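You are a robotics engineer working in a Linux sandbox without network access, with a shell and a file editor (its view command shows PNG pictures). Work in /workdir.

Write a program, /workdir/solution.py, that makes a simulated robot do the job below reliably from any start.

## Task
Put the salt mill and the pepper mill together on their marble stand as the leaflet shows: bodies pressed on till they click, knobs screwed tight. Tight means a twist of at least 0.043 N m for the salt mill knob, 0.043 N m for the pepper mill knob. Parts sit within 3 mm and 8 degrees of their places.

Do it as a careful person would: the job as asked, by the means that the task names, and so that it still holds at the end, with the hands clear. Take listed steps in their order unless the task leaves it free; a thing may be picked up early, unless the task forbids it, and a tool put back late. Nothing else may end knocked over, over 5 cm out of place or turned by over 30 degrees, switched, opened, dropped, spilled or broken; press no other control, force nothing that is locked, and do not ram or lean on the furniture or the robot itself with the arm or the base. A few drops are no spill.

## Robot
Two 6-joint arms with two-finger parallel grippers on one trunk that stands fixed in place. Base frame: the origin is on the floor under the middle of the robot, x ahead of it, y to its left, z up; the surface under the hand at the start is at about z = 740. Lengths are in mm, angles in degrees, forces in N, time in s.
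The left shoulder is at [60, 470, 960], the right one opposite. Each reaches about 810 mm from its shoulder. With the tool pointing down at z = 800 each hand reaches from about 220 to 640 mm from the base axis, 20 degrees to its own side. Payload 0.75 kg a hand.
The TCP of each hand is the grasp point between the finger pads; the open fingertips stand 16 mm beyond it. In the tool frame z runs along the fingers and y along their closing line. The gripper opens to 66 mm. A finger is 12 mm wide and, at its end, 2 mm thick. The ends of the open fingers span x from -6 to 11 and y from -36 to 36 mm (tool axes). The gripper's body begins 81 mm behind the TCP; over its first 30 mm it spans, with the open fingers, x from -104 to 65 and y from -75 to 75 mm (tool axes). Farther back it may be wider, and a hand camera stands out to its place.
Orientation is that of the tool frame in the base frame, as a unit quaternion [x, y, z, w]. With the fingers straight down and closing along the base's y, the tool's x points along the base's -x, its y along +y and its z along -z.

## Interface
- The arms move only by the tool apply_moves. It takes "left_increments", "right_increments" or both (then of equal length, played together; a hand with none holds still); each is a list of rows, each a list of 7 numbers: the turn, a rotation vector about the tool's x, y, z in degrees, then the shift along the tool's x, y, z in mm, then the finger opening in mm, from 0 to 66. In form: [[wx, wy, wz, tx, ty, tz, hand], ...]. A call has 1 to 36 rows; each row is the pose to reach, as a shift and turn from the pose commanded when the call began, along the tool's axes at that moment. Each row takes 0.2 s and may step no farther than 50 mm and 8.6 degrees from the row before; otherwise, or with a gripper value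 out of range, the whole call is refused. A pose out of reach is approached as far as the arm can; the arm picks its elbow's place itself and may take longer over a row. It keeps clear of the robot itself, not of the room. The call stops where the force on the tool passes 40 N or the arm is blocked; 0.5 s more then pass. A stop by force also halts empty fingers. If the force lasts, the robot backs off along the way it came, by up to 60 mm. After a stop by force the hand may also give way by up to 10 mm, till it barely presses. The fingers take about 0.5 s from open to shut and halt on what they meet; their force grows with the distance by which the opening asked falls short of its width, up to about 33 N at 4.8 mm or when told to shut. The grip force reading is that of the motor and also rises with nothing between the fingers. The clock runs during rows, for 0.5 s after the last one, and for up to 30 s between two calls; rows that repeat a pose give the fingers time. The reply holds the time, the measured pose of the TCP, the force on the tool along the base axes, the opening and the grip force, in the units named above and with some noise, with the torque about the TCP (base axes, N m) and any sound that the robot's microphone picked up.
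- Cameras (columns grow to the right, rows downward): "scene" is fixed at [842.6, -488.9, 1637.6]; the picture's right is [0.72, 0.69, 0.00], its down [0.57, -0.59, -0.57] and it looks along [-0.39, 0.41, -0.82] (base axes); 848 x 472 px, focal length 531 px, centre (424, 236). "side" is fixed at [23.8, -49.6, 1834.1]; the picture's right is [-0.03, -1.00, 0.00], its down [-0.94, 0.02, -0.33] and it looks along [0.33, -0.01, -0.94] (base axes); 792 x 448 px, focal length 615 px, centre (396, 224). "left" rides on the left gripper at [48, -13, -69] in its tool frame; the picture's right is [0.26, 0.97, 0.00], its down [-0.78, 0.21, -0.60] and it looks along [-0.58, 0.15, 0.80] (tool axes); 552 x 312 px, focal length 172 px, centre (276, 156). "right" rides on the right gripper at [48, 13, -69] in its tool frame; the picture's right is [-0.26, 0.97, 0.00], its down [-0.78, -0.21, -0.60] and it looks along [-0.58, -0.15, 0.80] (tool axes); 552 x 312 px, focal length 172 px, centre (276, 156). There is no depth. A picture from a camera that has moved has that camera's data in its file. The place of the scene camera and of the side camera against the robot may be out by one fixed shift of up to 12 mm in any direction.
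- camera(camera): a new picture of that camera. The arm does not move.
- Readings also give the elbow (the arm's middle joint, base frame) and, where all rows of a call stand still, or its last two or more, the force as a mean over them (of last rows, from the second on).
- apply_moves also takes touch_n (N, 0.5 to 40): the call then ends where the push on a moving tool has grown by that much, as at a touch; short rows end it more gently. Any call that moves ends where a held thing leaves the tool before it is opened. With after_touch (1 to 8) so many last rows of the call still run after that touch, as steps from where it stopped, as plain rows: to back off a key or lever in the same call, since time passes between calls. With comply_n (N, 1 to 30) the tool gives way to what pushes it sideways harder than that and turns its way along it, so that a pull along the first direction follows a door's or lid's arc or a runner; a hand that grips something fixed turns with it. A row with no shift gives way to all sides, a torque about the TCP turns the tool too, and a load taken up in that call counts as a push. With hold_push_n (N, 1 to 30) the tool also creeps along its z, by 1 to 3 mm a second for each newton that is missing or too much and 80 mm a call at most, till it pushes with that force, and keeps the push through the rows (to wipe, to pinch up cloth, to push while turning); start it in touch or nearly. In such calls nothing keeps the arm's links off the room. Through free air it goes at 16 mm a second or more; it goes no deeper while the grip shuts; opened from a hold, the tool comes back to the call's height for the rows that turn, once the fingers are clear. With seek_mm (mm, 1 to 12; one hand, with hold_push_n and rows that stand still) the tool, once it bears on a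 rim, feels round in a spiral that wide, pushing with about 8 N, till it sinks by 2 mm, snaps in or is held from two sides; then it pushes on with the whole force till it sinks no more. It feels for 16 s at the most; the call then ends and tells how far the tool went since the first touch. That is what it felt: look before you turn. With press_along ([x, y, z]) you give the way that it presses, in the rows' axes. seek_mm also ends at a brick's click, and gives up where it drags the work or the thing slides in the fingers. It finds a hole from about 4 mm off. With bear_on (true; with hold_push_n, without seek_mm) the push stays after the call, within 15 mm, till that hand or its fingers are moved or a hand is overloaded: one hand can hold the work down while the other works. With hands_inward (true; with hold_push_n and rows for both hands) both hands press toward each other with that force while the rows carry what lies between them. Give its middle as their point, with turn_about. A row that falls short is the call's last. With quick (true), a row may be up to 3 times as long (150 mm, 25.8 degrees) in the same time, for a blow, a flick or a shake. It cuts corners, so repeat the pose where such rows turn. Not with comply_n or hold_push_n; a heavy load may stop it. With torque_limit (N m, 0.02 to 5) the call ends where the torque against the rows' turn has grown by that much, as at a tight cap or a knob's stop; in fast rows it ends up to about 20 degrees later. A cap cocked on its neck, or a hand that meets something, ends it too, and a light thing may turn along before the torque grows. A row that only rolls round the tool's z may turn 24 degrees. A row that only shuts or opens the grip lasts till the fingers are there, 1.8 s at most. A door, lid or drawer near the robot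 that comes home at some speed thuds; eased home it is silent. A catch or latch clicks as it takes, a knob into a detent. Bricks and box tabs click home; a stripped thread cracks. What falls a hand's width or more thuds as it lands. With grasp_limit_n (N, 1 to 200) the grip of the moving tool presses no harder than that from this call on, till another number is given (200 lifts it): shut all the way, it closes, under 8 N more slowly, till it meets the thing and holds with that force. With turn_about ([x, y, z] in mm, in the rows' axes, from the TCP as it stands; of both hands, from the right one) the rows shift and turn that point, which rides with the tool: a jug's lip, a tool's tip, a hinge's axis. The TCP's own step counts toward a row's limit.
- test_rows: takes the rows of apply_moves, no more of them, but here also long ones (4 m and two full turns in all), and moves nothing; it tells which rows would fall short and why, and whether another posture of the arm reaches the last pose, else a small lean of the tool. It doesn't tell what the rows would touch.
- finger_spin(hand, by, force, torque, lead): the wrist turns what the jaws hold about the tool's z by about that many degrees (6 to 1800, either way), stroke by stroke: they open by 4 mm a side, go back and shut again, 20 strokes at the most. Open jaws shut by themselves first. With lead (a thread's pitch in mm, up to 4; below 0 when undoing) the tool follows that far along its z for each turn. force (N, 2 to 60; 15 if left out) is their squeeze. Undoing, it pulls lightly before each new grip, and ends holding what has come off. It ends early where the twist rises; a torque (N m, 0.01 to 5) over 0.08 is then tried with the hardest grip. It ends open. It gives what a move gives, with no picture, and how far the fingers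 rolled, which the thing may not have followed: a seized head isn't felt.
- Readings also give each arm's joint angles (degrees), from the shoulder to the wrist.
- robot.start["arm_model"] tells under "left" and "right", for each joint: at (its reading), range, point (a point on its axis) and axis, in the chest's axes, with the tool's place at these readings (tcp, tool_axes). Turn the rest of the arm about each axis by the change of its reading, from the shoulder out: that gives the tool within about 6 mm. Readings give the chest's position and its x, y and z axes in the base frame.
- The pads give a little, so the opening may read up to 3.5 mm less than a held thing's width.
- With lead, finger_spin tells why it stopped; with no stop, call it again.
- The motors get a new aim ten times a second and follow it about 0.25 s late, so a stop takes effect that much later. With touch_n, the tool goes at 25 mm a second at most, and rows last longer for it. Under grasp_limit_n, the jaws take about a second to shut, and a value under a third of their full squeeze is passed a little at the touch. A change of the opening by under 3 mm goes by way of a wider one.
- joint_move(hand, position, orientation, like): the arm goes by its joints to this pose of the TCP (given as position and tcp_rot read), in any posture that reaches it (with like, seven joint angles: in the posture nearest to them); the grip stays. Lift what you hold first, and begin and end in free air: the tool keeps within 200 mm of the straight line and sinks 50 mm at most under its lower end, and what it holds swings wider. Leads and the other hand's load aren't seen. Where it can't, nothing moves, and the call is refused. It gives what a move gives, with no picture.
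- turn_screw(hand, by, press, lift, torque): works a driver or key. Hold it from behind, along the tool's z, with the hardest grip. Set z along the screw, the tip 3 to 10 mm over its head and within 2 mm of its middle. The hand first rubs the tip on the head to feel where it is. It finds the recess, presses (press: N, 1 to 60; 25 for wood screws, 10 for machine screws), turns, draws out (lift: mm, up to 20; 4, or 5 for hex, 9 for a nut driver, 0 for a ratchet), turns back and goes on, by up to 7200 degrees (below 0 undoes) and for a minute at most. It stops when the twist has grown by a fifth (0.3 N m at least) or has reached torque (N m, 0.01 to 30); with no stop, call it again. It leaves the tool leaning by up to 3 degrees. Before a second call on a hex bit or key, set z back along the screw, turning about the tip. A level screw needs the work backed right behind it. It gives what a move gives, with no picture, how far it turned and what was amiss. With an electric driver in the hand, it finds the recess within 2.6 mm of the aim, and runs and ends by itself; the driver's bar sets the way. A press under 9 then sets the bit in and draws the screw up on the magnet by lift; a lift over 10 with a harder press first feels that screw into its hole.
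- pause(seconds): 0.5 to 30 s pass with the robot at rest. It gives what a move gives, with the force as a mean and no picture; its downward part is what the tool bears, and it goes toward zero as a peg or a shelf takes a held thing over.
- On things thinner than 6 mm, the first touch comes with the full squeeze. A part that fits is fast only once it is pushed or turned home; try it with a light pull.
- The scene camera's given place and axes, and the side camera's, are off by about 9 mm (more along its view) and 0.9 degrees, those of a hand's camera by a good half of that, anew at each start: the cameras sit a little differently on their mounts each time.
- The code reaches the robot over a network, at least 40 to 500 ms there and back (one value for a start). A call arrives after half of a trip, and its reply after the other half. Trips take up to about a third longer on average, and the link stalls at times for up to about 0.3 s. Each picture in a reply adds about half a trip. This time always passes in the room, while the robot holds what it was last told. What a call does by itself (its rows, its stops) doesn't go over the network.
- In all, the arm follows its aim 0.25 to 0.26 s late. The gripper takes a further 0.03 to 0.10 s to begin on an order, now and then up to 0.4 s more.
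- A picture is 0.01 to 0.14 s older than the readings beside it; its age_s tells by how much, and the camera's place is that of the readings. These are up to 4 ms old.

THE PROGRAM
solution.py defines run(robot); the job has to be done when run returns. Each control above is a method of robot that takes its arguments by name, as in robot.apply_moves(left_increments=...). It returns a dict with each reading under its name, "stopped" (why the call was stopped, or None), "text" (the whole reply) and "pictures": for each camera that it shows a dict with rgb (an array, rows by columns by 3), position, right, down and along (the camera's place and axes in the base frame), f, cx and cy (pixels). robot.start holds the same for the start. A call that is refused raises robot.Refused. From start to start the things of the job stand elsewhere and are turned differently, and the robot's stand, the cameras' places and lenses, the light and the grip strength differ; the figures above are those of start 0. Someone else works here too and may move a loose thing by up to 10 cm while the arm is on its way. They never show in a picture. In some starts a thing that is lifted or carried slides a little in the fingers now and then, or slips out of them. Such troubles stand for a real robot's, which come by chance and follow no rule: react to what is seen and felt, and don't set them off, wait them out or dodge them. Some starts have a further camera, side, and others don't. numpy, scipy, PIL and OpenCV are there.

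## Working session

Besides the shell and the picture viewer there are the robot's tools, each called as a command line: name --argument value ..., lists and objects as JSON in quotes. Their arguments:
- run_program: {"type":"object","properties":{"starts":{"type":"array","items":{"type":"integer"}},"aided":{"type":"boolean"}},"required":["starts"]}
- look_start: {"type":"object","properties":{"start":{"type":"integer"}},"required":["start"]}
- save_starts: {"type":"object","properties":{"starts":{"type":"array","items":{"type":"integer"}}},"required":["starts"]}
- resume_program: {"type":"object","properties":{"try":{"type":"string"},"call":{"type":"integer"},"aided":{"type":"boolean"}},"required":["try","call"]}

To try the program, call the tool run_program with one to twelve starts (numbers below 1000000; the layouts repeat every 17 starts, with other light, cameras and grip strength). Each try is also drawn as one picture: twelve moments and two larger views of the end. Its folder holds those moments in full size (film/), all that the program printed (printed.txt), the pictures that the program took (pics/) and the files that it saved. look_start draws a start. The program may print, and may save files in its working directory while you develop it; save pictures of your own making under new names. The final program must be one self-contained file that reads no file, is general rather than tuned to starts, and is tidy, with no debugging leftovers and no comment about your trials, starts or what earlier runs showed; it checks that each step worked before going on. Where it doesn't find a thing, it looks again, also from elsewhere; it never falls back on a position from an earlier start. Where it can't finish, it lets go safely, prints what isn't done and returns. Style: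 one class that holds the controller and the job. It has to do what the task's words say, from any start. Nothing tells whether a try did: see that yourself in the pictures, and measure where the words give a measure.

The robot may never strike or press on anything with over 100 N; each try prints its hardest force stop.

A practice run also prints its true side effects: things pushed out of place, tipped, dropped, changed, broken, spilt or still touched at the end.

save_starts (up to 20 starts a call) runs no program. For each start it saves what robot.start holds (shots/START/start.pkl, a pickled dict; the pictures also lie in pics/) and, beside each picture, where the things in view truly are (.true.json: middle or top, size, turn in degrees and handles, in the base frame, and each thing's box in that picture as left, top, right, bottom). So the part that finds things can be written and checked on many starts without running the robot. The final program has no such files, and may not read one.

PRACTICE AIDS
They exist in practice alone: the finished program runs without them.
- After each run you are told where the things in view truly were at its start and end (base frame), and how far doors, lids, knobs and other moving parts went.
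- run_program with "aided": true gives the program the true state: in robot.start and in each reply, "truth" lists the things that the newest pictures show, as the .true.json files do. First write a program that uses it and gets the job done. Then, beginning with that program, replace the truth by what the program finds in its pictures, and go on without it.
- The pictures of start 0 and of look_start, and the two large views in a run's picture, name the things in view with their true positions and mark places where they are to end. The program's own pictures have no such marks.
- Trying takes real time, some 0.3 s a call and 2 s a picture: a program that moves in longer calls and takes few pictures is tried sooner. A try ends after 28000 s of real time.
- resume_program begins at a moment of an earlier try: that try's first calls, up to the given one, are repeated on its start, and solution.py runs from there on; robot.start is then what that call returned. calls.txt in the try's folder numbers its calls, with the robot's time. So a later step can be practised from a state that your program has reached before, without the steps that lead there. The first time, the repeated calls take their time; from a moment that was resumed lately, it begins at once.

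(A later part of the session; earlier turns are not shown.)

```bash
cd /workdir/dev; cat src/g_job.py
```

```text
    # ------------------------------------------------------------ taking stock

    def withdraw(self, arm):
        """Takes a hand out from among the things, by the way that was planned for it."""
        way, arm.way_out = arm.way_out, []
        if way:
            self.relax(arm)
            if not arm.held and arm.opening < arm.span:
                self.grip(arm, arm.span)
            self.glide(arm, *way, pace=12.0, free=False)

    def park(self, *arms):
        for arm in arms:
            self.withdraw(arm)
        for arm in arms:
            if np.abs(arm.joints - self.parked(arm)).max() > 6:
                self.travel(arm, self.parked(arm))

    def survey(self, jitter=0.0, near=None):
        """Pictures of the table, or of what lies near some places, by the free hands and from above everything."""
        self.park(*self.arms)
        self.floor, views = ABOVE_ALL, []
        try:
            for arm, mirror in zip(self.arms, (1, -1)):
                outlooks = OUTLOOKS + jitter * self.random.uniform(-1, 1, OUTLOOKS.shape) * [25, 40, 20, 5]
                for x, y, heading, tilt in outlooks * [1, mirror, mirror, 1]:
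                    joints, awkward = self.joints_for(arm, pose([x, y, ABOVE_ALL + 35], pointing(heading, tilt)), 1)
                    wanted = near is None or norm(near - [x + 40, y]).min() < 260
                    if wanted and np.isfinite(awkward) and not arm.held:
                        self.grip(arm, 66)
                        self.travel(arm, joints)
                        views.append(self.picture(arm))
                self.park(arm)
        finally:
            self.floor = TABLE
        return views

    def close_looks(self, part, slant):
        """Pictures of a part from two sides, each placed by the sure things in it, and with the part's match."""
        point, views = apply(self.frame(part), part.form.middle), []
        near, far = sorted(self.arms, key=lambda arm: norm(SHOULDERS[arm.side] - point))
        for arm in (near, far, near, far):
            joints = None if len(views) == 2 or arm.held else self.plan_view(
                arm, point, viewing_distance(part), slant, [view.camera[:3, 3] - point for view in views])
            if joints is not None:
                self.park(self.other(arm))
                self.travel(arm, joints)
                views.append(self.picture(arm))
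                self.get_bearings(views[-1], part)
        self.park(*self.arms)
        return views

    def get_bearings(self, view, part):
        """Fits the sure things near a camera to its picture, the nearest first, and then a part."""
        def distance(thing):
            return norm(apply(self.frame(thing), thing.form.middle) - view.camera[:3, 3])

        for thing in sorted(self.things, key=distance):
            if thing is not part and thing.kind not in ("leaflet", *FITTINGS) and distance(thing) < 330:
                if not self.doubtful(thing):
                    self.track(view, thing)
        view.match = self.track(view, part) or 0
        view.camera = self.frame(view.arm.camera)

    def doubtful(self, thing):
        faint = thing.merit < 0.33 and thing.kind != "shaft" or thing.handled and not thing.confirmed
        return thing.kind in PARTS and not thing.fitted and (faint or lean(self.frame(thing)) > 3)

    def identify(self, views):
        """Finds the missing things in some pictures; parts that are not plain to see there get a closer look."""
        looked_at, sightings = [np.zeros(3)], []
        for rounds_left in (3, 2, 1, 0):
            doubtful = list(filter(self.doubtful, self.find_things(views, sightings)))
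            fresh = [part for part in doubtful if norm(looked_at - self.frame(part)[:3, 3]).min() > 40]
            if not fresh or not rounds_left:
                return
            for part in fresh:
                looked_at.append(self.frame(part)[:3, 3])
                looks = self.close_looks(part, 40)
                matches = [view.match for view in looks]
                if looks and max(matches) < PRESENT:
                    self.misses.append((part.kind, self.frame(part)[:3, 3]))
                elif looks and min(matches) > 0.3:
                    sightings.append(Record(kind=part.kind, frame=self.frame(part), match=min(matches) + 0.25))
                views += looks
            for part in doubtful:
                self.lose(part)

    def search(self):
        """Looks for what is missing: around where it was, then over the whole table from new places."""
        places = [self.frame(thing)[:2, 3] for thing in self.lost if not thing.parent]
        for near in [np.array(places)] * bool(places) + [None, None]:
            views = self.survey(near is None, near) if self.missing() else []
            if views:
                self.identify(views)
        self.given_up = [name for name in self.given_up + self.missing() if name in self.missing()]

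    def take_stock(self):
        views = self.survey()
        if not self.all_of("board"):
            self.calibrate(views)
        self.identify(views)

    def locate(self, kind, mill):
        """A part that is needed now, with the stand and all other things in their known places."""
        needed = [(kind, mill), ("stand", None)]
        if any(self.given_up.count(name) < (3 if name in needed else 1) for name in self.missing()):
            self.search()
        for name in needed:
            if not self.thing(*name):
                raise RuntimeError(f"the {name[0]} is not to be found")
        return self.thing(kind, mill)

    # ------------------------------------------------------------ picking

    def around(self, place, reach):
        """The loose parts near a place, the nearest first."""
        def distance(thing):
            return norm((self.frame(thing)[:3, 3] - place)[:2])

        loose = [thing for thing in self.things if thing.kind in PARTS and not thing.parent]
        return sorted((thing for thing in loose if distance(thing) < reach), key=distance)

    def check_presence(self, thing, match, least):
        """Fails if a thing shows too faintly. Where it has been found again after that, the fingers decide."""
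        place = self.frame(thing)[:3, 3]
        if match is not None and match < least and all(norm(place - earlier) > 15 for earlier in self.alarms):
            self.alarms.append(place)
            self.lose(thing)
            raise RuntimeError(f"the {thing.kind} is not where it was")

    def confirm(self, arm, part):
        """Looks at a part and at those of its neighbours that are in full view; fails if one of them has gone."""
        view, place = self.picture(arm), self.frame(part)[:3, 3]
        self.check_presence(part, self.track(view, part), 0.1 if part.form.coiled else 0.14)
        for other in self.around(place, 160):
            if other is not part:
                edges = edges_of(view, other.form, invert(view.camera) @ self.frame(other))
                in_view = self.showing(view, other) > 0.7 * len(edges.own) and not other.form.coiled
                self.check_presence(other, self.track(view, other), GONE * in_view)

    def reach(self, arm, part, hold, opening, *others):
        """Brings open fingers round a part, in a pose given in the part's axes, looking on the way."""
        arm.span, arm.way_out = opening, [self.frame(arm.tool)]
        for way in (30, 5):
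            self.glide(arm, backed(self.frame(part) @ hold, way), pace=12.0)
            view = self.picture(arm)
            matches = [self.track(view, thing) for thing in (part, *others)]
            self.check_presence(part, matches[0], GONE * (not part.fitted))
        self.settle(arm, self.frame(part) @ hold)

    def settle(self, arm, goal):
        """Brings the fingertips to a near pose."""
        for _ in range(4):
            tool = self.frame(arm.tool)
            if norm((goal - tool)[:3, 3]) > 0.7 or norm(turn_of(goal[:3, :3] @ tool[:3, :3].T)) > 1.5:
                self.nudge(arm, tool, goal, (0.4, 0.5, 1, 1))

    def pinch(self, arm, part, force, endwise=False):
        """Shuts the fingers; fails unless they meet something as wide as the part."""
        width = part.form.height if endwise else PARTS[part.kind].width
        self.grip(arm, 0, force)
        if abs(arm.width - width) > (4 if part.fitted or endwise or part.kind in ("shaft", "spring") else 1.8):
            if part.fitted and (part.kind != "knob" or arm.width > width):
                raise RuntimeError(f"the fingers have missed the {part.kind}")
            self.has_fallen = True
            self.miss(part, "is not between the fingers")

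    def loosen(self, part, slack):
        """A held part may have sagged or swivelled between the pads by about this much, or slid sideways."""
        slide, frame = 0.35 if is_small(part) else 0.8, self.frame(part)
        self.doubt(part, slack * np.array([slide, 0.2, slide, 0.5, 1.5, 0.5]), invert(part.local) @ PINCH)
        self.doubt(part, [0, 0, 0.7 * slack, 0, 0, 0], invert(frame) @ pose(frame[:3, 3]))

    def pick(self, part, plan):
        """Takes a part up."""
        arm, height = plan.arm, hold_height(part, self.frame(part), plan.endwise)
        self.grip(arm, plan.opening)
        self.travel(arm, plan.joints)
        self.unsettle(part, 1.5, 0 if part.confirmed else 3 if part.kind == "shaft" else 10)
        self.confirm(arm, part)
        frame, allowed, part.confirmed = self.frame(part), plan.pick_cost + (30 if part.confirmed else 10), True
        lift, bend = self.lift_for(frame), np.sign(arm.joints[4:5])
        if self.rate_picks(arm, frame[None] @ plan.hold, bend, plan.opening, lift)[1][0] > allowed:
            raise RuntimeError(f"the {part.kind} has to be taken another way")
        self.reach(arm, part, plan.hold, plan.opening)
        self.pinch(arm, part, 8 if part.form.coiled else 25, plan.endwise)
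        self.attach(part, arm.tool)
        arm.held, part.fitted, part.handled, self.has_fallen = part, False, True, False
        axis, pinched = part.local[:3, 2], apply(part.local, UP * height)
        axes = turn(np.cross(axis, unit(axis * ([0, 1, 0] if plan.endwise else [1, 0, 1]))) / RAD) @ part.local[:3, :3]
        part.local = pose(pinched * [1, 0, 1] - height * axes[:, 2], axes)
        arm.way_out = [shifted(self.frame(arm.tool), UP * way) for way in (8, lift)]
        self.withdraw(arm)
        self.loosen(part, 2.0)
        self.track(self.picture(arm), part)

    # ------------------------------------------------------------ putting

    def plan_put(self, arm, goal, rise):
        """The postures by which a hand can lower what it holds onto a goal, and then leave it."""
        puts = self.plan_puts(arm, arm.held, invert(arm.held.local)[None], goal, rise)
        if not np.isfinite(puts.cost.min()):
            raise RuntimeError(f"the {arm.held.kind} cannot be put down as it is held")
        return puts.joints[puts.cost.argmin()]

    def let_go(self, arm, parent=None):
        """Opens the fingers and leaves the part that they held."""
        part, arm.held = arm.held, None
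        self.attach(part, parent)
        arm.span, arm.way_out = opening_for(part.kind), retreat_from(self.frame(arm.tool))
        self.withdraw(arm)

    def set_down(self, arm, goal):
        """Puts what a hand holds in a resting pose on a free spot."""
        part = arm.held
        self.travel(arm, self.plan_put(arm, goal, HOVER)[0])
        self.loosen(part, 1.5)
        self.track(self.picture(arm), part)
        frame = self.frame(part)
        goal = pose(goal[:3, 3], turn(np.cross(frame[:3, 2], goal[:3, 2]) / RAD) @ frame[:3, :3])
        arm.way_out = [self.frame(arm.tool)]
        self.glide(arm, shifted(goal, 6 * UP) @ invert(part.local), pace=10.0)
        for height in (2, -2.5):
            self.nudge(arm, self.frame(part), shifted(goal, height * UP), (1, 0.5, 1, 3), free=False)
        self.let_go(arm)
        self.reset(part, None, pose([*self.frame(part)[:2, 3], goal[2, 3]], goal[:3, :3]), [1, 1, 1, 0.5, 0.5, 0])
        self.unsettle(part, 1.5, 10)
        self.confirm(arm, part)

    def relay(self, part):
        """Moves a part to a free spot from which it can be taken to its mill, or else moves a neighbour away."""
        place = self.frame(part)[:3, 3]
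        for thing in [part] + [other for other in self.around(place, 100) if other is not part]:
            plan = self.plan_relay(thing)
            if np.isfinite(plan.cost):
                self.pick(thing, plan)
                self.set_down(plan.arm, plan.stop)
                self.park(*self.arms)
                return
        self.miss(part, "cannot be brought to its place")

    def on_axis(self, mill, guide, height):
        """The point of a mill's axis at a height above the stand, going by the stand or by one of the parts."""
        if guide == "stand":
            return apply(self.frame(self.thing(guide)), SEATS[mill] + UP * height)
        if not self.thing(guide, mill):
            raise RuntimeError(f"the {guide} is not in its place")
        return apply(self.frame(self.thing(guide, mill)), UP * (height - PARTS[guide].rest))

    def destination(self, part):
        """Where the fingers let a part go, and how far above that its way down begins."""
        spec = PARTS[part.kind]
        return pose(self.on_axis(part.mill, "stand", spec.release)), spec.gates[0][0] + HOVER - spec.release

    def offset(self, part, guide):
        """How far a part's bottom is beside its mill's axis, and how high above the stand."""
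        bottom = self.frame(part)[:3, 3]
        height = bottom[2] - self.on_axis(part.mill, guide, 0)[2]
        return (bottom - self.on_axis(part.mill, guide, height))[:2], height

    def watch(self, arms, part, slack=0.3):
        """Looks at a part and at what stands of its mill, the best seen first; gives each thing's best match."""
        holders = [arm.tool for arm in self.arms if arm.held is part]
        if holders:
            self.loosen(part, slack)
        self.jostle(part.mill, 0.25)
        things = [thing for thing in self.things if thing is not part
                  and (thing.kind in ("stand", "board") or thing.mill == part.mill and thing.fitted)]
        matches = {}
        for arm in arms:
            view = self.picture(arm)
            for thing in sorted(things, key=lambda thing: -self.showing(view, thing)) + [part]:
                match = self.track(view, thing, least=0.4 if thing.kind == "board" else 0.22)
                if thing is part and holders and not is_small(part) and match is not None and match < 0.3:
                    match = max(match, self.recapture(view, part, [part] + holders))
                if match is not None:
                    matches[thing.kind] = max(match, matches.get(thing.kind, 0))
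        return matches

    def steer(self, arm, part, guide, height, aside=(0, 0), free=True):
        """Takes a held part, upright, to a near height on its mill's axis."""
< truncated lines 283-308 >
...read(self, arms, part, gate, guide, slack):
        """Gets a held part through a gate: lines it up, pushes lightly and, if it sits on the rim, tries beside."""
        arm, release = arms[0], PARTS[part.kind].release
        for aside in slack * np.r_[np.zeros((2, 2)), headings_at(0.9, 5), np.zeros((1, 2)), headings_at(1.8, 7)]:
            self.align(arms, part, guide, gate + 4, slack, aside)
            if self.descend(arm, part, guide, max(gate - 8, release - 3), 4.5, aside) < gate - 5:
                return
            self.watch(arms, part, 0.8)
            clicked = part.kind == "body" and self.last_sound[part.mill] == "snap"
            if clicked or self.offset(part, guide)[1] < max(gate - 3, release + 3):
                return
            self.steer(arm, part, guide, gate + 5, aside, free=False)
        if part.kind == "knob" and part.tumbled:
            self.turn_round(part)
        raise RuntimeError(f"the {part.kind} does not go on")

    def lower(self, arms, part, guide, bottom):
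        """Lowers a part that is on the shaft; where it catches, it is lined up anew."""
        for _ in range(4):
            height = self.descend(arms[0], part, guide, bottom - 1, 12)
            if height < bottom + 4.5:
                return
            self.thread(arms, part, height, guide, 1.2)
        raise RuntimeError(f"the {part.kind} does not go down")

    def twist_home(self, arms, top):
        """Turns a held top to and fro, pushing lightly, until its square hole drops over the shaft."""
        arm, rest = arms[0], PARTS["top"].rest
        self.lower(arms, top, "shaft", rest + 18)
        self.descend(arm, top, "shaft", rest + 6, 4)
        tool, angles = self.frame(arm.tool), np.arange(-90, 91, 7.5)
        pivot = pose(self.frame(top)[:3, 3])
        tools = pivot @ pose(axes=about(2, angles)) @ invert(pivot) @ tool
        paths, bends = np.stack([tools, shifted(tools, -14 * UP)], 1), np.full(len(angles), np.sign(arm.joints[4]))
        cost = self.rate(arm, paths, bends, opening_for("top"), ignore=[top])[1]
        blocked = np.r_[-97.5, angles[(cost > cost[12] + 8) & (angles != 0)], 97.5]
        near, far = sorted([blocked[blocked < 0].max() + 7.5, blocked[blocked > 0].min() - 7.5], key=abs)
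        near *= abs(far) < 90
        for start, end in ((0, near), (near, far)):
            for angle in np.linspace(start, end, round(abs(end - start) / 7.5) + 1)[1:]:
                height = self.offset(top, "shaft")[1]
                if height < rest + 10:
                    return
                turned = about(2, angle) @ tool[:3, :3] @ top.local[:3, :3]
                goal = pose(self.on_axis(top.mill, "shaft", height - 4), turned)
                self.command(arm, self.aims_for(arm, [self.joints_for(arm, goal @ invert(top.local))[0]]))

    def press(self, arm, mill):
        """Pushes a mill's body down by what a hand holds: lightly, and harder as long as its catch has not clicked."""
        tool = self.frame(arm.tool)
        for depth in (4, 7, 10, 14):
            self.glide(arm, shifted(tool, -depth * UP), free=False)
            if self.last_sound[mill] == "snap":
                return

    def post_watcher(self, arm, part, height, path):
        """Sends the other hand to look at a mill from the side; gives the arms whose cameras see it."""
        watcher, point = self.other(arm), self.on_axis(part.mill, "stand", height)
        slant = 75 if part.form.coiled else 60
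        own_sight = (self.frame(arm.camera) - self.frame(arm.tool) @ PINCH)[:3, 3]
        shunned = [own_sight] + [self.frame(arm.tool)[:3, 1]] * bool(part.form.size < 20)
        joints = self.plan_view(watcher, point, viewing_distance(part), slant, shunned, path)
        if joints is None:
            return [arm]
        self.grip(watcher, 66)
        self.travel(watcher, joints)
        return [arm, watcher]

    def insert(self, arm, part):
        """Puts a held part on its mill."""
        spec, stand = PARTS[part.kind], self.thing("stand")
        if part.kind == "body":
            self.last_sound[part.mill] = "pop"
        path = self.plan_put(arm, *self.destination(part))
        self.travel(arm, path[0])
        arms = self.post_watcher(arm, part, spec.watch, path)
        matches = self.watch(arms, part, 1.5)
        if max(matches.get(kind, 0) for kind in ("stand", "foot", "shaft") if kind != part.kind) < PRESENT:
            self.lose(stand)
            raise RuntimeError("the stand is not where it was")
        gate, guide, slack = spec.gates[0]
        self.steer(arm, part, guide, gate + 18)
        self.watch(arms, part, 0.8)
        arm.way_out = [self.frame(arm.tool)]
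        self.descend(arm, part, guide, gate + 9, 15, free=True)
        self.thread(arms, part, gate, guide, slack)
        for gate, guide, slack in spec.gates[1:]:
            self.lower(arms, part, "shaft", gate + 8)
            self.thread(arms, part, gate, guide, slack)
        if part.kind == "top":
            self.twist_home(arms, part)
        if self.offset(part, guide)[1] > spec.release + 2.2:
            self.lower(arms, part, guide, spec.release)
        if self.last_sound.get(part.mill) == "pop" and part.kind in ("body", "top"):
            self.press(arm, part.mill)
            if self.last_sound[part.mill] == "pop" and self.offset(part, guide)[1] > spec.release + 3.5:
                raise RuntimeError(f"the {part.kind} does not go home")
        self.let_go(arm, stand)
        self.inspect(arms, part)

    def inspect(self, arms, part):
        """Checks by the pictures that a part has come to rest in its place."""
        spec, stand = PARTS[part.kind], self.thing("stand")
        seat = SEATS[part.mill] + UP * spec.rest
        place = (part.local[:3, 3] + seat) / 2 if spec.release < spec.rest + 5 else seat
        spun = upright(part.local) @ part.local[:3, :3]
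        self.reset(part, stand, pose([*place[:2], seat[2]], spun), [1, 1, 1.2, 2, 2, 0])
        self.jostle(part.mill, 0.8)
        if not self.is_there(part, [self.watch(arms, part).get(part.kind, 0) for _ in range(2)]):
            self.lose(part)
            raise RuntimeError(f"the {part.kind} is not in its place")
        self.accept(part)

    def is_there(self, part, matches):
        """Whether a part is on its mill. A knob that is not falls with a thud, and is felt for when it is screwed."""
        if part.kind == "knob":
            return not self.has_fallen
        return max(matches, default=0) > PRESENT + 0.015 * part.form.coiled

    def accept(self, part):
        """Takes in that a part is on its mill; fails if it was seen to sit wrongly and can be taken off again."""
        spec, stand = PARTS[part.kind], self.thing("stand")
        seat = SEATS[part.mill] + UP * spec.rest
        off = part.local[:3, 3] - seat
        fast = part.kind == "knob" or part.kind == "body" and self.last_sound.get(part.mill) == "snap"
        askew = lean(part.local) > (4 if spec.rest < 5 else 8)
        if not fast and (norm(off[:2]) > 4 + 0.02 * spec.rest or abs(off[2]) > spec.play or askew):
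            if np.isfinite(self.pick_cost(part, self.frame(part))):
                self.attach(part, None)
                raise RuntimeError(f"the {part.kind} does not sit right")
        part.fitted = True
        if part.kind in ("top", "knob"):
            shaft = self.thing("shaft", part.mill)
            self.take_in(part, shaft, part.form.height * (part.kind == "top"), UP * 150, [0.4, 0.4, 99])
        elif part.kind == "foot":
            self.take_in(part, stand, 0, seat, [1.2, 1.2, 0.5])
        else:
            foot = self.thing("foot", part.mill)
            self.take_in(part, foot, 0, UP * spec.rest, [0.6, 0.6, 0.5])
        if part.kind not in ("shaft", "knob"):
            self.take_in(part, stand, 100, seat + UP * 100, [1.6, 1.6, 99])

    def fell_into_place(self, kind, mill):
        """Whether a part that was lost on or above its mill turns out to be where it belongs."""
        part = next((part for part in self.lost if (part.kind, part.mill) == (kind, mill) and not part.parent), None)
        if not part or not self.thing("stand") or norm(self.offset(part, "stand")[0]) > 8:
            return False
        self.new_thing(kind, np.eye(4), np.zeros(6), mill)
        self.reset(part, self.thing("stand"), pose(SEATS[mill] + UP * PARTS[kind].rest), [1, 1, 1.2, 2, 2, 0])
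        if not self.is_there(part, [view.match for view in self.close_looks(part, 60)]):
            self.lose(part)
        elif kind != "body" or self.last_sound.get(mill) == "snap":
            self.accept(part)
        return part.fitted

    def fit(self, kind, mill):
        """One of the leaflet's steps, for one mill."""
        if self.fell_into_place(kind, mill):
            return
        for relays_left in (3, 2, 1, 0):
            part = self.locate(kind, mill)
            goal, rise = self.destination(part)
            plan = self.plan_transfer(part, self.frame(part), goal, rise)
            if kind in ("ring", "spring") and lean(self.frame(part)) > 45:
                self.turn_round(part)
                turned = self.plan_transfer(part, self.frame(part), goal, rise)
                if turned.cost < plan.cost:
                    plan = turned
                else:
                    self.turn_round(part)
            if plan.cost < AWKWARD or np.isfinite(plan.cost) and not relays_left:
                break
            self.relay(part)
        else:
            raise RuntimeError(f"the {kind} cannot be gripped")
        self.pick(part, plan)
        self.insert(plan.arm, part)

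    def hemmed_in(self):
        """The parts that no hand could get at when their turn comes, with the mills built so far."""
        parts = [self.thing(kind, mill) for kind in PARTS for mill in SEATS]
        parts = [(part, part.local) for part in parts if part and not part.parent]
        found = []
        for part, frame in parts:
            near = min(norm((frame[:3, 3] - self.on_axis(mill, "stand", 0))[:2]) for mill in SEATS) < 190
            if near and part.kind not in ("foot", "shaft") and self.pick_cost(part, frame) > 9:
                found.append(part)
            part.local = pose(self.on_axis(part.mill, "stand", PARTS[part.kind].rest))
        for part, frame in parts:
            part.local = frame
        return found

    def make_room(self, kind, mill):
        self.relay(self.locate(kind, mill))

    # ------------------------------------------------------------ screwing

    def stroke(self, plan, top, knob, gripping):
        """One turn of the hand and back again; gives the twist that was read between the two hands."""
        arm, spec = plan.moving.arm, SCREWING[plan.moving.kind]
        tools = self.frame(top) @ plan.stroke
        self.settle(arm, tools[0])
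        if gripping:
            self.pinch(arm, self.thing(plan.moving.kind, top.mill), spec.force)
            knob.turns += STROKE_STEP * (len(tools) - 1) / 360
        arm.way_out = [backed(self.frame(arm.tool), 70)]
        self.glide(arm, *shifted(tools[1:], -UP * (plan.moving.kind == "knob")), free=False)
        twist_read = spec.sense * (plan.still.arm.moment[2] - arm.moment[2])
        self.grip(arm, spec.opening)
        self.glide(arm, *tools[-2::-1])
        self.doubt(knob, [0.1, 0.1, 0.5, 0.2, 0.2, 0])
        self.watch(self.arms, knob)
        return twist_read

    def tighten(self, mill):
        """Screws a knob down in strokes against the mill's top, until it has run out of thread and resists."""
        self.locate("stand", None)
        if not self.thing("knob", mill):
            self.fit("knob", mill)
        top, knob = self.thing("top", mill), self.thing("knob", mill)
        plan = self.plan_screwing(top)
        for hand in (plan.still, plan.moving):
            self.grip(hand.arm, SCREWING[hand.kind].opening)
            self.travel(hand.arm, hand.joints)
            self.watch([hand.arm], knob)
            self.reach(hand.arm, top, hand.hold, SCREWING[hand.kind].opening, knob)
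            if hand is plan.still:
                self.pinch(hand.arm, self.thing(hand.kind, mill), SCREWING[hand.kind].force)
                self.relax(hand.arm)
        idle = np.mean([self.stroke(plan, top, knob, False) for _ in range(3)])
        twists, most = [], max(knob.turns + 3, THREAD_TURNS + 4)
        while len(twists) < 3 or knob.turns < (THREAD_TURNS if np.mean(twists[-3:]) > idle + 0.06 else most):
            twists.append(self.stroke(plan, top, knob, True))
        self.withdraw(plan.moving.arm)
        self.press(plan.still.arm, mill)
        self.park(*self.arms)
        if self.last_sound[mill] == "pop":
            raise RuntimeError(f"the {mill} body has come off its catch")
        self.doubt(knob, [0.1, 0.1, 2, 0.2, 0.2, 0])
        self.close_looks(knob, 75)
        if apply(invert(self.frame(top)), self.frame(knob)[:3, 3])[2] > top.form.height + 3.4:
            raise RuntimeError(f"the {mill} knob has not gone down")

    # ------------------------------------------------------------ the job

    def tidy_up(self):
        """Gets the hands empty and out of the way; a part goes to the first place where it can be set down."""
        self.park(*self.arms)
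        for arm in self.arms:
            for goal in self.resting_places(arm.held) if arm.held else ():
                with contextlib.suppress(RuntimeError):
                    self.set_down(arm, goal)
                self.park(arm)
                if not arm.held:
                    break

    def persist(self, name, step, *arguments, attempts=8):
        """Does a step, beginning it anew whenever it fails; tells whether it was done."""
        self.alarms = []
        for _ in range(attempts):
            try:
                self.tidy_up()
                step(*arguments)
                return True
            except (RuntimeError, self.robot.Refused) as trouble:
                print(f"{name}: {trouble}.")
        return False

    def run(self):
        steps = [(f"{mill} {kind}", self.fit, kind, mill) for kind in PARTS for mill in SEATS]
        for mill, place in zip(SEATS, (len(steps) - 1, len(steps) + 1)):
            steps.insert(place, (f"{mill} knob's tightening", self.tighten, mill))
        undone, stuck = [], set()
        if not self.persist("Looking round", self.take_stock, attempts=3):
            stuck = set(SEATS)
        elif self.thing("stand"):
            for part in self.hemmed_in():
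                self.persist("Making room", self.make_room, part.kind, part.mill, attempts=3)
        for step in steps:
            self.mill_in_work = step[-1]
            if step[-1] in stuck or not self.persist(*step):
                stuck.add(step[-1])
                undone.append(step[0])
        self.persist("Clearing the hands", self.tidy_up, attempts=3)
        print("Not done: " + ", ".join(undone) + "." if undone else "Both mills are together, their knobs tight.")


def run(robot):
    MillJob(robot).run()
```

```bash
cd /workdir/dev; sed -n 278,312p src/g_job.py; cat src/f_plan.py
```

```text
                    matches[thing.kind] = max(match, matches.get(thing.kind, 0))
        return matches

    def steer(self, arm, part, guide, height, aside=(0, 0), free=True):
        """Takes a held part, upright, to a near height on its mill's axis."""
        frame = self.frame(part)
        goal = pose(self.on_axis(part.mill, guide, height) + [*aside, 0], upright(frame) @ frame[:3, :3])
        self.nudge(arm, frame, goal, (0.3, 0.8, 0.7, 3), free)

    def descend(self, arm, part, guide, bottom, step, aside=(0, 0), free=False):
        """Lowers a held part along its mill's axis, unless it is held up; gives the height that it has got to."""
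        now = self.offset(part, guide)[1]
        for height in np.linspace(now, bottom, int(abs(now - bottom) / step) + 2)[1:]:
            self.steer(arm, part, guide, height, aside, free)
            now = self.offset(part, guide)[1]
            if now > height + 4 + 0.3 * step:
                break
        return now

    def align(self, arms, part, guide, height, slack, aside):
        """Corrects a held part's place above a gate until the pictures show it upright and within the slack."""
        for _ in range(4):
            self.steer(arms[0], part, guide, height, aside)
            self.watch(arms, part)
            beside, now = self.offset(part, guide)
            if abs(lean(self.frame(arms[0].tool)) - lean(arms[0].way_out[0])) > 20:
                raise RuntimeError(f"the {part.kind} swivels in the fingers")
            if norm(beside - aside) < slack and abs(now - height) < 3 and lean(self.frame(part)) < 0.5 + slack:
                return

    def thread(self, arms, part, gate, guide, slack):
        """Gets a held part through a gate: lines it up, pushes lightly and, if it sits on the rim, tries beside."""
        arm, release = arms[0], PARTS[part.kind].release
        for aside in slack * np.r_[np.zeros((2, 2)), headings_at(0.9, 5), np.zeros((1, 2)), headings_at(1.8, 7)]:
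            self.align(arms, part, guide, gate + 4, slack, aside)

    # ------------------------------------------------------------ planning

    def other(self, arm):
        return self.arms[arm is self.arms[0]]

    def skin(self, arm, joints, opening, load=None):
        """Points on the hand and its load, then along the forearm, and the room that each needs."""
        points, room = hand_skin(2 * round(opening / 2))
        if load:
            points = np.r_[points, apply(load.local, load.form.skin)]
            room = np.r_[room, np.zeros(len(load.form.skin))]
        links = chain(arm.side, joints + arm.offsets)
        shares = np.linspace(0, 1, 11)[:, None]
        forearm = links.wrist[:, None] + shares * (links.elbow - links.wrist)[:, None]
        points = np.concatenate([apply(links.tool @ arm.tool.local, points), forearm], 1)
        return apply(arm.parent.local, points), np.r_[room, np.full(len(shares), LINK_RADIUS)]

    def gap_to_arm(self, points, room, arm, postures, opening=None):
        """How near some sets of points come to an arm in any of some postures."""
        theirs, needed = self.skin(arm, np.array(postures), opening or arm.width, arm.held)
        gaps = np.full(points.shape[:2], 99.0)
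        for part, radius in ((needed < LINK_RADIUS, 5), (needed == LINK_RADIUS, LINK_RADIUS)):
            cloud = theirs[:, part].reshape(-1, 3)
            near = ((points > cloud.min(0) - 130) & (points < cloud.max(0) + 130)).all(2)
            distance = cKDTree(cloud).query(points[near], distance_upper_bound=radius + 80)[0]
            gaps[near] = np.minimum(gaps[near], distance - radius)
        return (gaps - room).min(1)

    def gaps(self, arm, joints, opening, load=None, ignore=(), others=None):
        """How near the arm comes, in each posture, to the table, the robot and each thing."""
        points, room = self.skin(arm, joints, opening, load)
        other = self.other(arm)
        trunk = np.maximum(points[..., 0] - 180, points[..., 2] - 845)
        pedestal = np.maximum(norm(points[..., :2] - SHOULDERS[arm.side][:2]) - 100, points[..., 2] - 1010)
        gaps = [(points[..., 2] - self.floor - room).min(1),
                (np.minimum(trunk, pedestal) - room)[:, room < LINK_RADIUS].min(1),
                self.gap_to_arm(points, room, other, [other.joints] if others is None else others)]
        low = points[..., 2] - room < ABOVE_ALL + 110
        index, near, needed = np.nonzero(low)[0], points[low], np.broadcast_to(room, low.shape)[low]
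        for thing in self.things:
            if not any(thing is skipped for skipped in (arm.held, *ignore)):
                corners = apply(self.frame(thing), thing.form.bounds)
                close = np.ones(len(near), bool)
                for axis in range(3):
                    reach = np.ptp(corners[:, axis]) / 2 + 30 + needed
                    close &= np.abs(near[:, axis] - corners[:, axis].mean()) < reach
                gaps.append(np.full(len(joints), 99.0))
                np.minimum.at(gaps[-1], index[close], self.clearance_from(thing, near[close]) - needed[close])
        return np.minimum(np.stack(gaps, 1), 30)

    def rate(self, arm, paths, bends, opening, wanted=8.0, **options):
        """The joints along each of some paths of the tool, and what each path costs in strain and risk."""
        joints, strains = self.joints_for(arm, paths, bends[:, None])
        cost = strains.max(1)
        cost[np.abs(np.diff(joints, axis=1)).max((1, 2), initial=0) > 50] = np.inf
        for step in range(paths.shape[1]):
            able = np.flatnonzero(np.isfinite(cost))
            if len(able):
                gaps = self.gaps(arm, joints[able, step], opening, **options)
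                risk = (np.maximum(1 - gaps / wanted, 0) ** 2).sum(1)
                cost[able] += np.where(gaps.min(1) > wanted / 2 - 4.5, 4 * risk / paths.shape[1] ** 0.5, np.inf)
        return joints, cost

    def routes(self, arm, goal):
        """Ways to a posture, as lists of postures: the direct one, raised ones, and then random ones."""
        start, lift = arm.joints, np.array([0, -1, 0, 0, 0, 0])
        yield [goal]
        for height in (6, 12, 20, 30):
            yield [(start + goal) / 2 + 1.5 * height * lift, goal]
            yield [start + height * lift, goal]
            yield [goal + height * lift, goal]
            yield [start + height * lift, goal + height * lift, goal]
        for _ in range(40):
            ends = np.array([start, goal]) + self.random.uniform(5, 50, (2, 1)) * [0, -1, 0.6, 0, 0, 0]
            yield [*(ends + self.random.normal(0, [10, 0, 12, 10, 12, 10], (2, 6))), goal]

    def travel(self, arm, goal):
        """Goes to a posture by a way that keeps clear of everything."""
        best = (-np.inf, None)
        ends = self.gaps(arm, np.array([arm.joints, goal]), arm.opening, arm.held).min(1)
        for stops in self.routes(arm, goal):
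            stops = np.clip(stops, JOINT_LOW + 3, JOINT_HIGH - 3)
            stops[:-1, 4] = np.copysign(np.maximum(np.abs(stops[:-1, 4]), 15), stops[:-1, 4])
            corners = np.r_[[arm.joints], stops]
            path = np.concatenate([swept(start, end) for start, end in zip(corners, corners[1:])])
            places = chain(arm.side, path).tool[:, :3, 3]
            needed = (ends[:, None] + 0.3 * norm(places - places[[0, -1], None])).min(0).clip(max=28)
            spare = (self.gaps(arm, path, arm.opening, arm.held).min(1) - needed).min()
            if spare > best[0]:
                best = (spare, stops)
            if spare > -3:
                break
        if best[0] < -18:
            raise RuntimeError(f"the {arm.side} arm has no free way")
        for joints in best[1]:
            self.swing(arm, joints)
        self.call(arm, "pause", seconds=0.6)

    def lift_for(self, frame):
        """How far to raise a part that lies at a pose, so that it comes free."""
        on_mill = any(shaft.fitted and norm((self.frame(shaft) - frame)[:2, 3]) < 12 for shaft in self.all_of("shaft"))
        return max(60, (STAND_TOP + ROD_TIP + HOVER - frame[2, 3]) * on_mill)

    def rate_picks(self, arm, tools, bends, opening, lift, ignore=()):
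        """Rates tool poses for taking a part; the first posture of each is at the standoff."""
        paths = [backed(tools, way) for way in (STANDOFF, STANDOFF / 2, 15, 0)] + [shifted(tools, UP * lift)]
        joints, cost = self.rate(arm, np.stack(paths, 1), bends, opening, ignore=ignore)
        return joints, cost + 8 * tools[:, 2, 1] ** 2

    def pick_cost(self, part, frame):
        """The cost of the easiest way to take up a part."""
        heading, tilt, bend = grid(np.arange(0, 360, 15), np.r_[GRASP_TILTS, ALL_TILTS], (1, -1))
        tools = backed(squared(frame) @ grasps(hold_height(part, frame), heading, tilt), 4 * (lean(frame) > 45))
        best = np.inf
        for (opening, aside, enough), arm in itertools.product(ways_to_straddle(part.kind), self.arms):
            if best >= enough:
                costs = self.rate_picks(arm, tools @ pose(aside), bend, opening, self.lift_for(frame))[1]
                best = min(best, costs.min())
        return best

    def plan_puts(self, arm, part, holds, goal, rise):
        """Rates the ways to lower a part, held in some ways, from a height onto a goal."""
        spin, which, bend = grid(np.arange(0, 360, 10), np.arange(len(holds)), (1, -1))
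        tools = squared(goal) @ pose(axes=about(2, spin)) @ holds[which]
        paths = [shifted(tools, UP * height) for height in np.linspace(rise, 0, int(rise / 40) + 2)]
        joints, cost = self.rate(arm, np.stack(paths + retreat_from(tools), 1), bend, opening_for(part.kind),
                                 ignore=[part])
        return Record(which=which, joints=joints, cost=cost + 8 * tools[:, 2, 1] ** 2)

    def plan_transfer(self, part, frame, goal, rise, tilts=GRASP_TILTS, endwise=False):
        """The best grasp with which one arm can take a part from a pose to a goal, and its cost."""
        best, height = Record(cost=np.inf), hold_height(part, frame, endwise)
        pinches = np.array([apply(end, UP * height) for end in (frame, goal)])
        shallow = np.clip(10.5 - pinches[:, 2] + self.ground(pinches)[0], 0, 5).max()
        heading, tilt, bend = grid(np.arange(0, 360, 15), tilts, (1, -1))
        centred = backed(squared(frame) @ grasps(height, heading, tilt, endwise), shallow)
        ignore = [] if np.allclose(frame, self.frame(part)) else [part]
        for (opening, aside, enough), arm in itertools.product(ways_to_straddle(part.kind, endwise), self.arms):
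            if best.cost < enough:
                break
            tools = centred @ pose(aside)
            joints, cost = self.rate_picks(arm, tools, bend, opening, self.lift_for(frame), ignore)
            total = cost + (np.minimum(np.abs(tilt - 25), np.abs(tilt + 25) + 15) / 30) ** 2
            total += is_small(part) * 0.2 * np.clip(25 - tilt, 0, 50) * (goal[2, 3] > STAND_TOP + 20 and lean(goal) < 5)
            able = np.unique(tilt[total < min(total.min() + 12, best.cost)])
            if len(able):
                puts = self.plan_puts(arm, part, backed(grasps(height, 0, able, endwise), shallow), goal, rise)
                onward = dict(zip(able, (puts.cost[puts.which == which].min() for which in range(len(able)))))
                total += [1.5 * onward.get(angle, np.inf) for angle in tilt]
                i = total.argmin()
                if total[i] < best.cost:
                    best = Record(arm=arm, hold=invert(frame) @ tools[i], joints=joints[i, 0], opening=opening,
                                  endwise=endwise, cost=total[i], pick_cost=cost[i])
        return best

    def free_spots(self, part):
        """Places where a part can be set down, the handiest first."""
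        spots = np.stack(grid(np.arange(300.0, 520, 20), np.arange(-400, 401, 20)), 1)
        height, margin = self.ground(spots)
        spots = np.c_[spots, height]
        room = np.min([self.clearance_from(thing, spots + 10 * UP) - 30 * (thing.kind == "stand")
                       for thing in self.things if thing is not part and thing.kind != "board"], 0)
        merit = np.minimum(room, 90) - 0.1 * np.abs(spots[:, 1]) - 0.1 * np.abs(spots[:, 0] - 380)
        size = part.form.size if part.kind == "shaft" else part.form.radius
        merit[(room < size + 15) | (margin < size + 4)] = -np.inf
        while np.isfinite(merit.max()):
            spot = spots[merit.argmax()]
            merit[norm(spots - spot) < 70] = -np.inf
            yield spot

    def resting_places(self, part):
        """Poses in which a part can be let go: standing if it can stand, then lying or, if it would roll, tipped."""
        tipped, lying = [(headings_at(55, 4), drop) for drop in (45, 70)], [(headings_at(90, 4), 0)]
        ways = [(STANDING[:1], 0)] + (tipped if REST_TILTS[part.kind] is STANDING else lying)
        for tilts, drop in ways[part.kind == "shaft":]:
            for spot in itertools.islice(self.free_spots(part), 8):
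                yield from shifted(self.resting(part.form, np.tile(spot[:2], (len(tilts), 1)), tilts), UP * drop)

    def plan_relay(self, part):
        """A grasp that gets a part to a pose on a free spot from which it can go on to its mill.

        The part is stood up if that can be done; else it is laid down so that it is easier to get at.
        A small one that lies too close to something is taken by its ends.
        """
        frame, best = self.frame(part), Record(cost=np.inf)
        endwise = not np.isfinite(self.pick_cost(part, frame))
        if endwise and (part.form.size > 20 or lean(frame) < 45):
            return best
        enough = 28 if lean(frame) > 135 else 20
        for stop in self.resting_places(part):
            if best.cost < enough or np.isfinite(best.cost) and lean(stop) > lean(best.stop) + 30:
                break
            tilts = (-90, 90) if endwise else ALL_TILTS if lean(stop) > 30 else GRASP_TILTS
            plan = self.plan_transfer(part, frame, stop, HOVER, tilts, endwise)
            if plan.cost < best.cost:
                plan.stop, plan.cost = stop, plan.cost + self.plan_transfer(part, stop, *self.destination(part)).cost
                best = min(best, plan, key=lambda option: option.cost)
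        return best

    def plan_view(self, arm, point, distance, slant, shunned, others=None):
        """A posture with a clear sight of a point, at about a slant from the vertical and not along some lines."""
        heading, tilt, bend = grid(np.arange(0, 360, 15), np.arange(-75, 76, 15), (1, -1))
        tools = backed(pose(point, pointing(heading, tilt)), distance)
        joints, cost = self.rate(arm, tools[:, None], bend, 66, 25.0, others=others)
        eyes = apply(tools, arm.camera.local[:3, 3])
        sights = unit(eyes - point)
        rays = point + sights[:, None] * np.arange(36, distance + 50, 8)[:, None]
        other = self.other(arm)
        hidden = [self.gap_to_arm(rays, 0, other, [other.joints] if others is None else others)]
        for thing in self.things:
            if thing.form.box is None and thing.kind != "shaft" and norm((self.frame(thing)[:3, 3] - point)[:2]) > 30:
                hidden.append(self.clearance_from(thing, rays).min(1))
        cost += np.clip(12 - np.min(hidden, 0), 0, 15) / 3 + ((np.arccos(sights[:, 2]) / RAD - slant) / 22) ** 2
        cost += np.maximum(32 - joints[:, 0, 2], 0) / 3 + sum(4 * (sights @ unit(line)) ** 4 for line in shunned)
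        for shaft in self.all_of("shaft"):
            line = (self.frame(shaft)[:3, 3] - point)[:2]
            cost += 4 * (unit(sights[:, :2]) @ unit(line)) ** 32 * (shaft.fitted and 30 < norm(line) < 130)
        return joints[cost.argmin(), 0] if np.isfinite(cost.min()) else None

    def rate_holds(self, arm, top, kind):
        """Rates grasps all round a mill's top or knob, given in the top's axes, in the order that tightens."""
        spec = SCREWING[kind]
        tilt, bend, heading = grid(spec.tilts, (1, -1), spec.sense * STROKE_STEP * np.arange(360 / STROKE_STEP))
        holds = grasps(spec.height, heading, tilt)
        paths = np.stack([backed(self.frame(top) @ holds, way) for way in (70, 35, 0)], 1)
        joints, cost = self.rate(arm, paths, bend, spec.opening, others=[self.parked(self.other(arm))])
        return Record(arm=arm, kind=kind, holds=holds, joints=joints, cost=cost + spec.flat * (90 - np.abs(tilt)))

    def plan_screwing(self, top):
        """How one hand holds a mill's top or knob still, and through which grasps the other turns the other part."""
        best, ring = Record(cost=np.inf), round(360 / STROKE_STEP)
        for arm in self.arms:
            hands = [self.rate_holds(arm, top, "top"), self.rate_holds(self.other(arm), top, "knob")]
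            for still, moving in (hands, hands[::-1]):
                able, first = np.flatnonzero(np.isfinite(moving.cost)), np.arange(len(moving.cost))[:, None]
                points, room = self.skin(moving.arm, moving.joints[able, -1], SCREWING[moving.kind].opening)
                choice = still.cost + 6 * (still.kind == "knob")
                for _ in range(10):
                    i, cost = choice.argmin(), moving.cost.copy()
                    if choice[i] >= best.cost or not len(able):
                        break
                    gaps = self.gap_to_arm(points, room, still.arm, [still.joints[i, -1]], PARTS[still.kind].width)
                    cost[able] += np.where(gaps > 3, np.maximum(1 - gaps / 15, 0) ** 2, np.inf)
                    for steps in range(2, 17):
                        runs = first - first % ring + (first + np.arange(steps + 1)) % ring
                        total = choice[i] + cost[runs].max(1) + 50 / steps
                        total[np.abs(np.diff(moving.joints[runs, -1], axis=1)).max((1, 2)) > 25] = np.inf
                        if total.min() < best.cost:
                            run = runs[total.argmin()]
                            best = Record(cost=total.min(), stroke=moving.holds[run])
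                            best.still, best.moving = (
                                Record(arm=hand.arm, kind=hand.kind, hold=hand.holds[k], joints=hand.joints[k, 0])
                                for hand, k in ((still, i), (moving, run[0])))
                    choice[norm(turn_of(still.holds[:, :3, :3] @ still.holds[i, :3, :3].T)) < 19] = np.inf
        if not np.isfinite(best.cost):
            raise RuntimeError("the hands cannot reach top and knob together")
        return best

    def parked(self, arm):
        """The posture in which an arm is out of the way."""
        return self.joints_for(arm, pose(SHOULDERS[arm.side] + [210, 0, 80], pointing(0, 0)), 1)[0]
```

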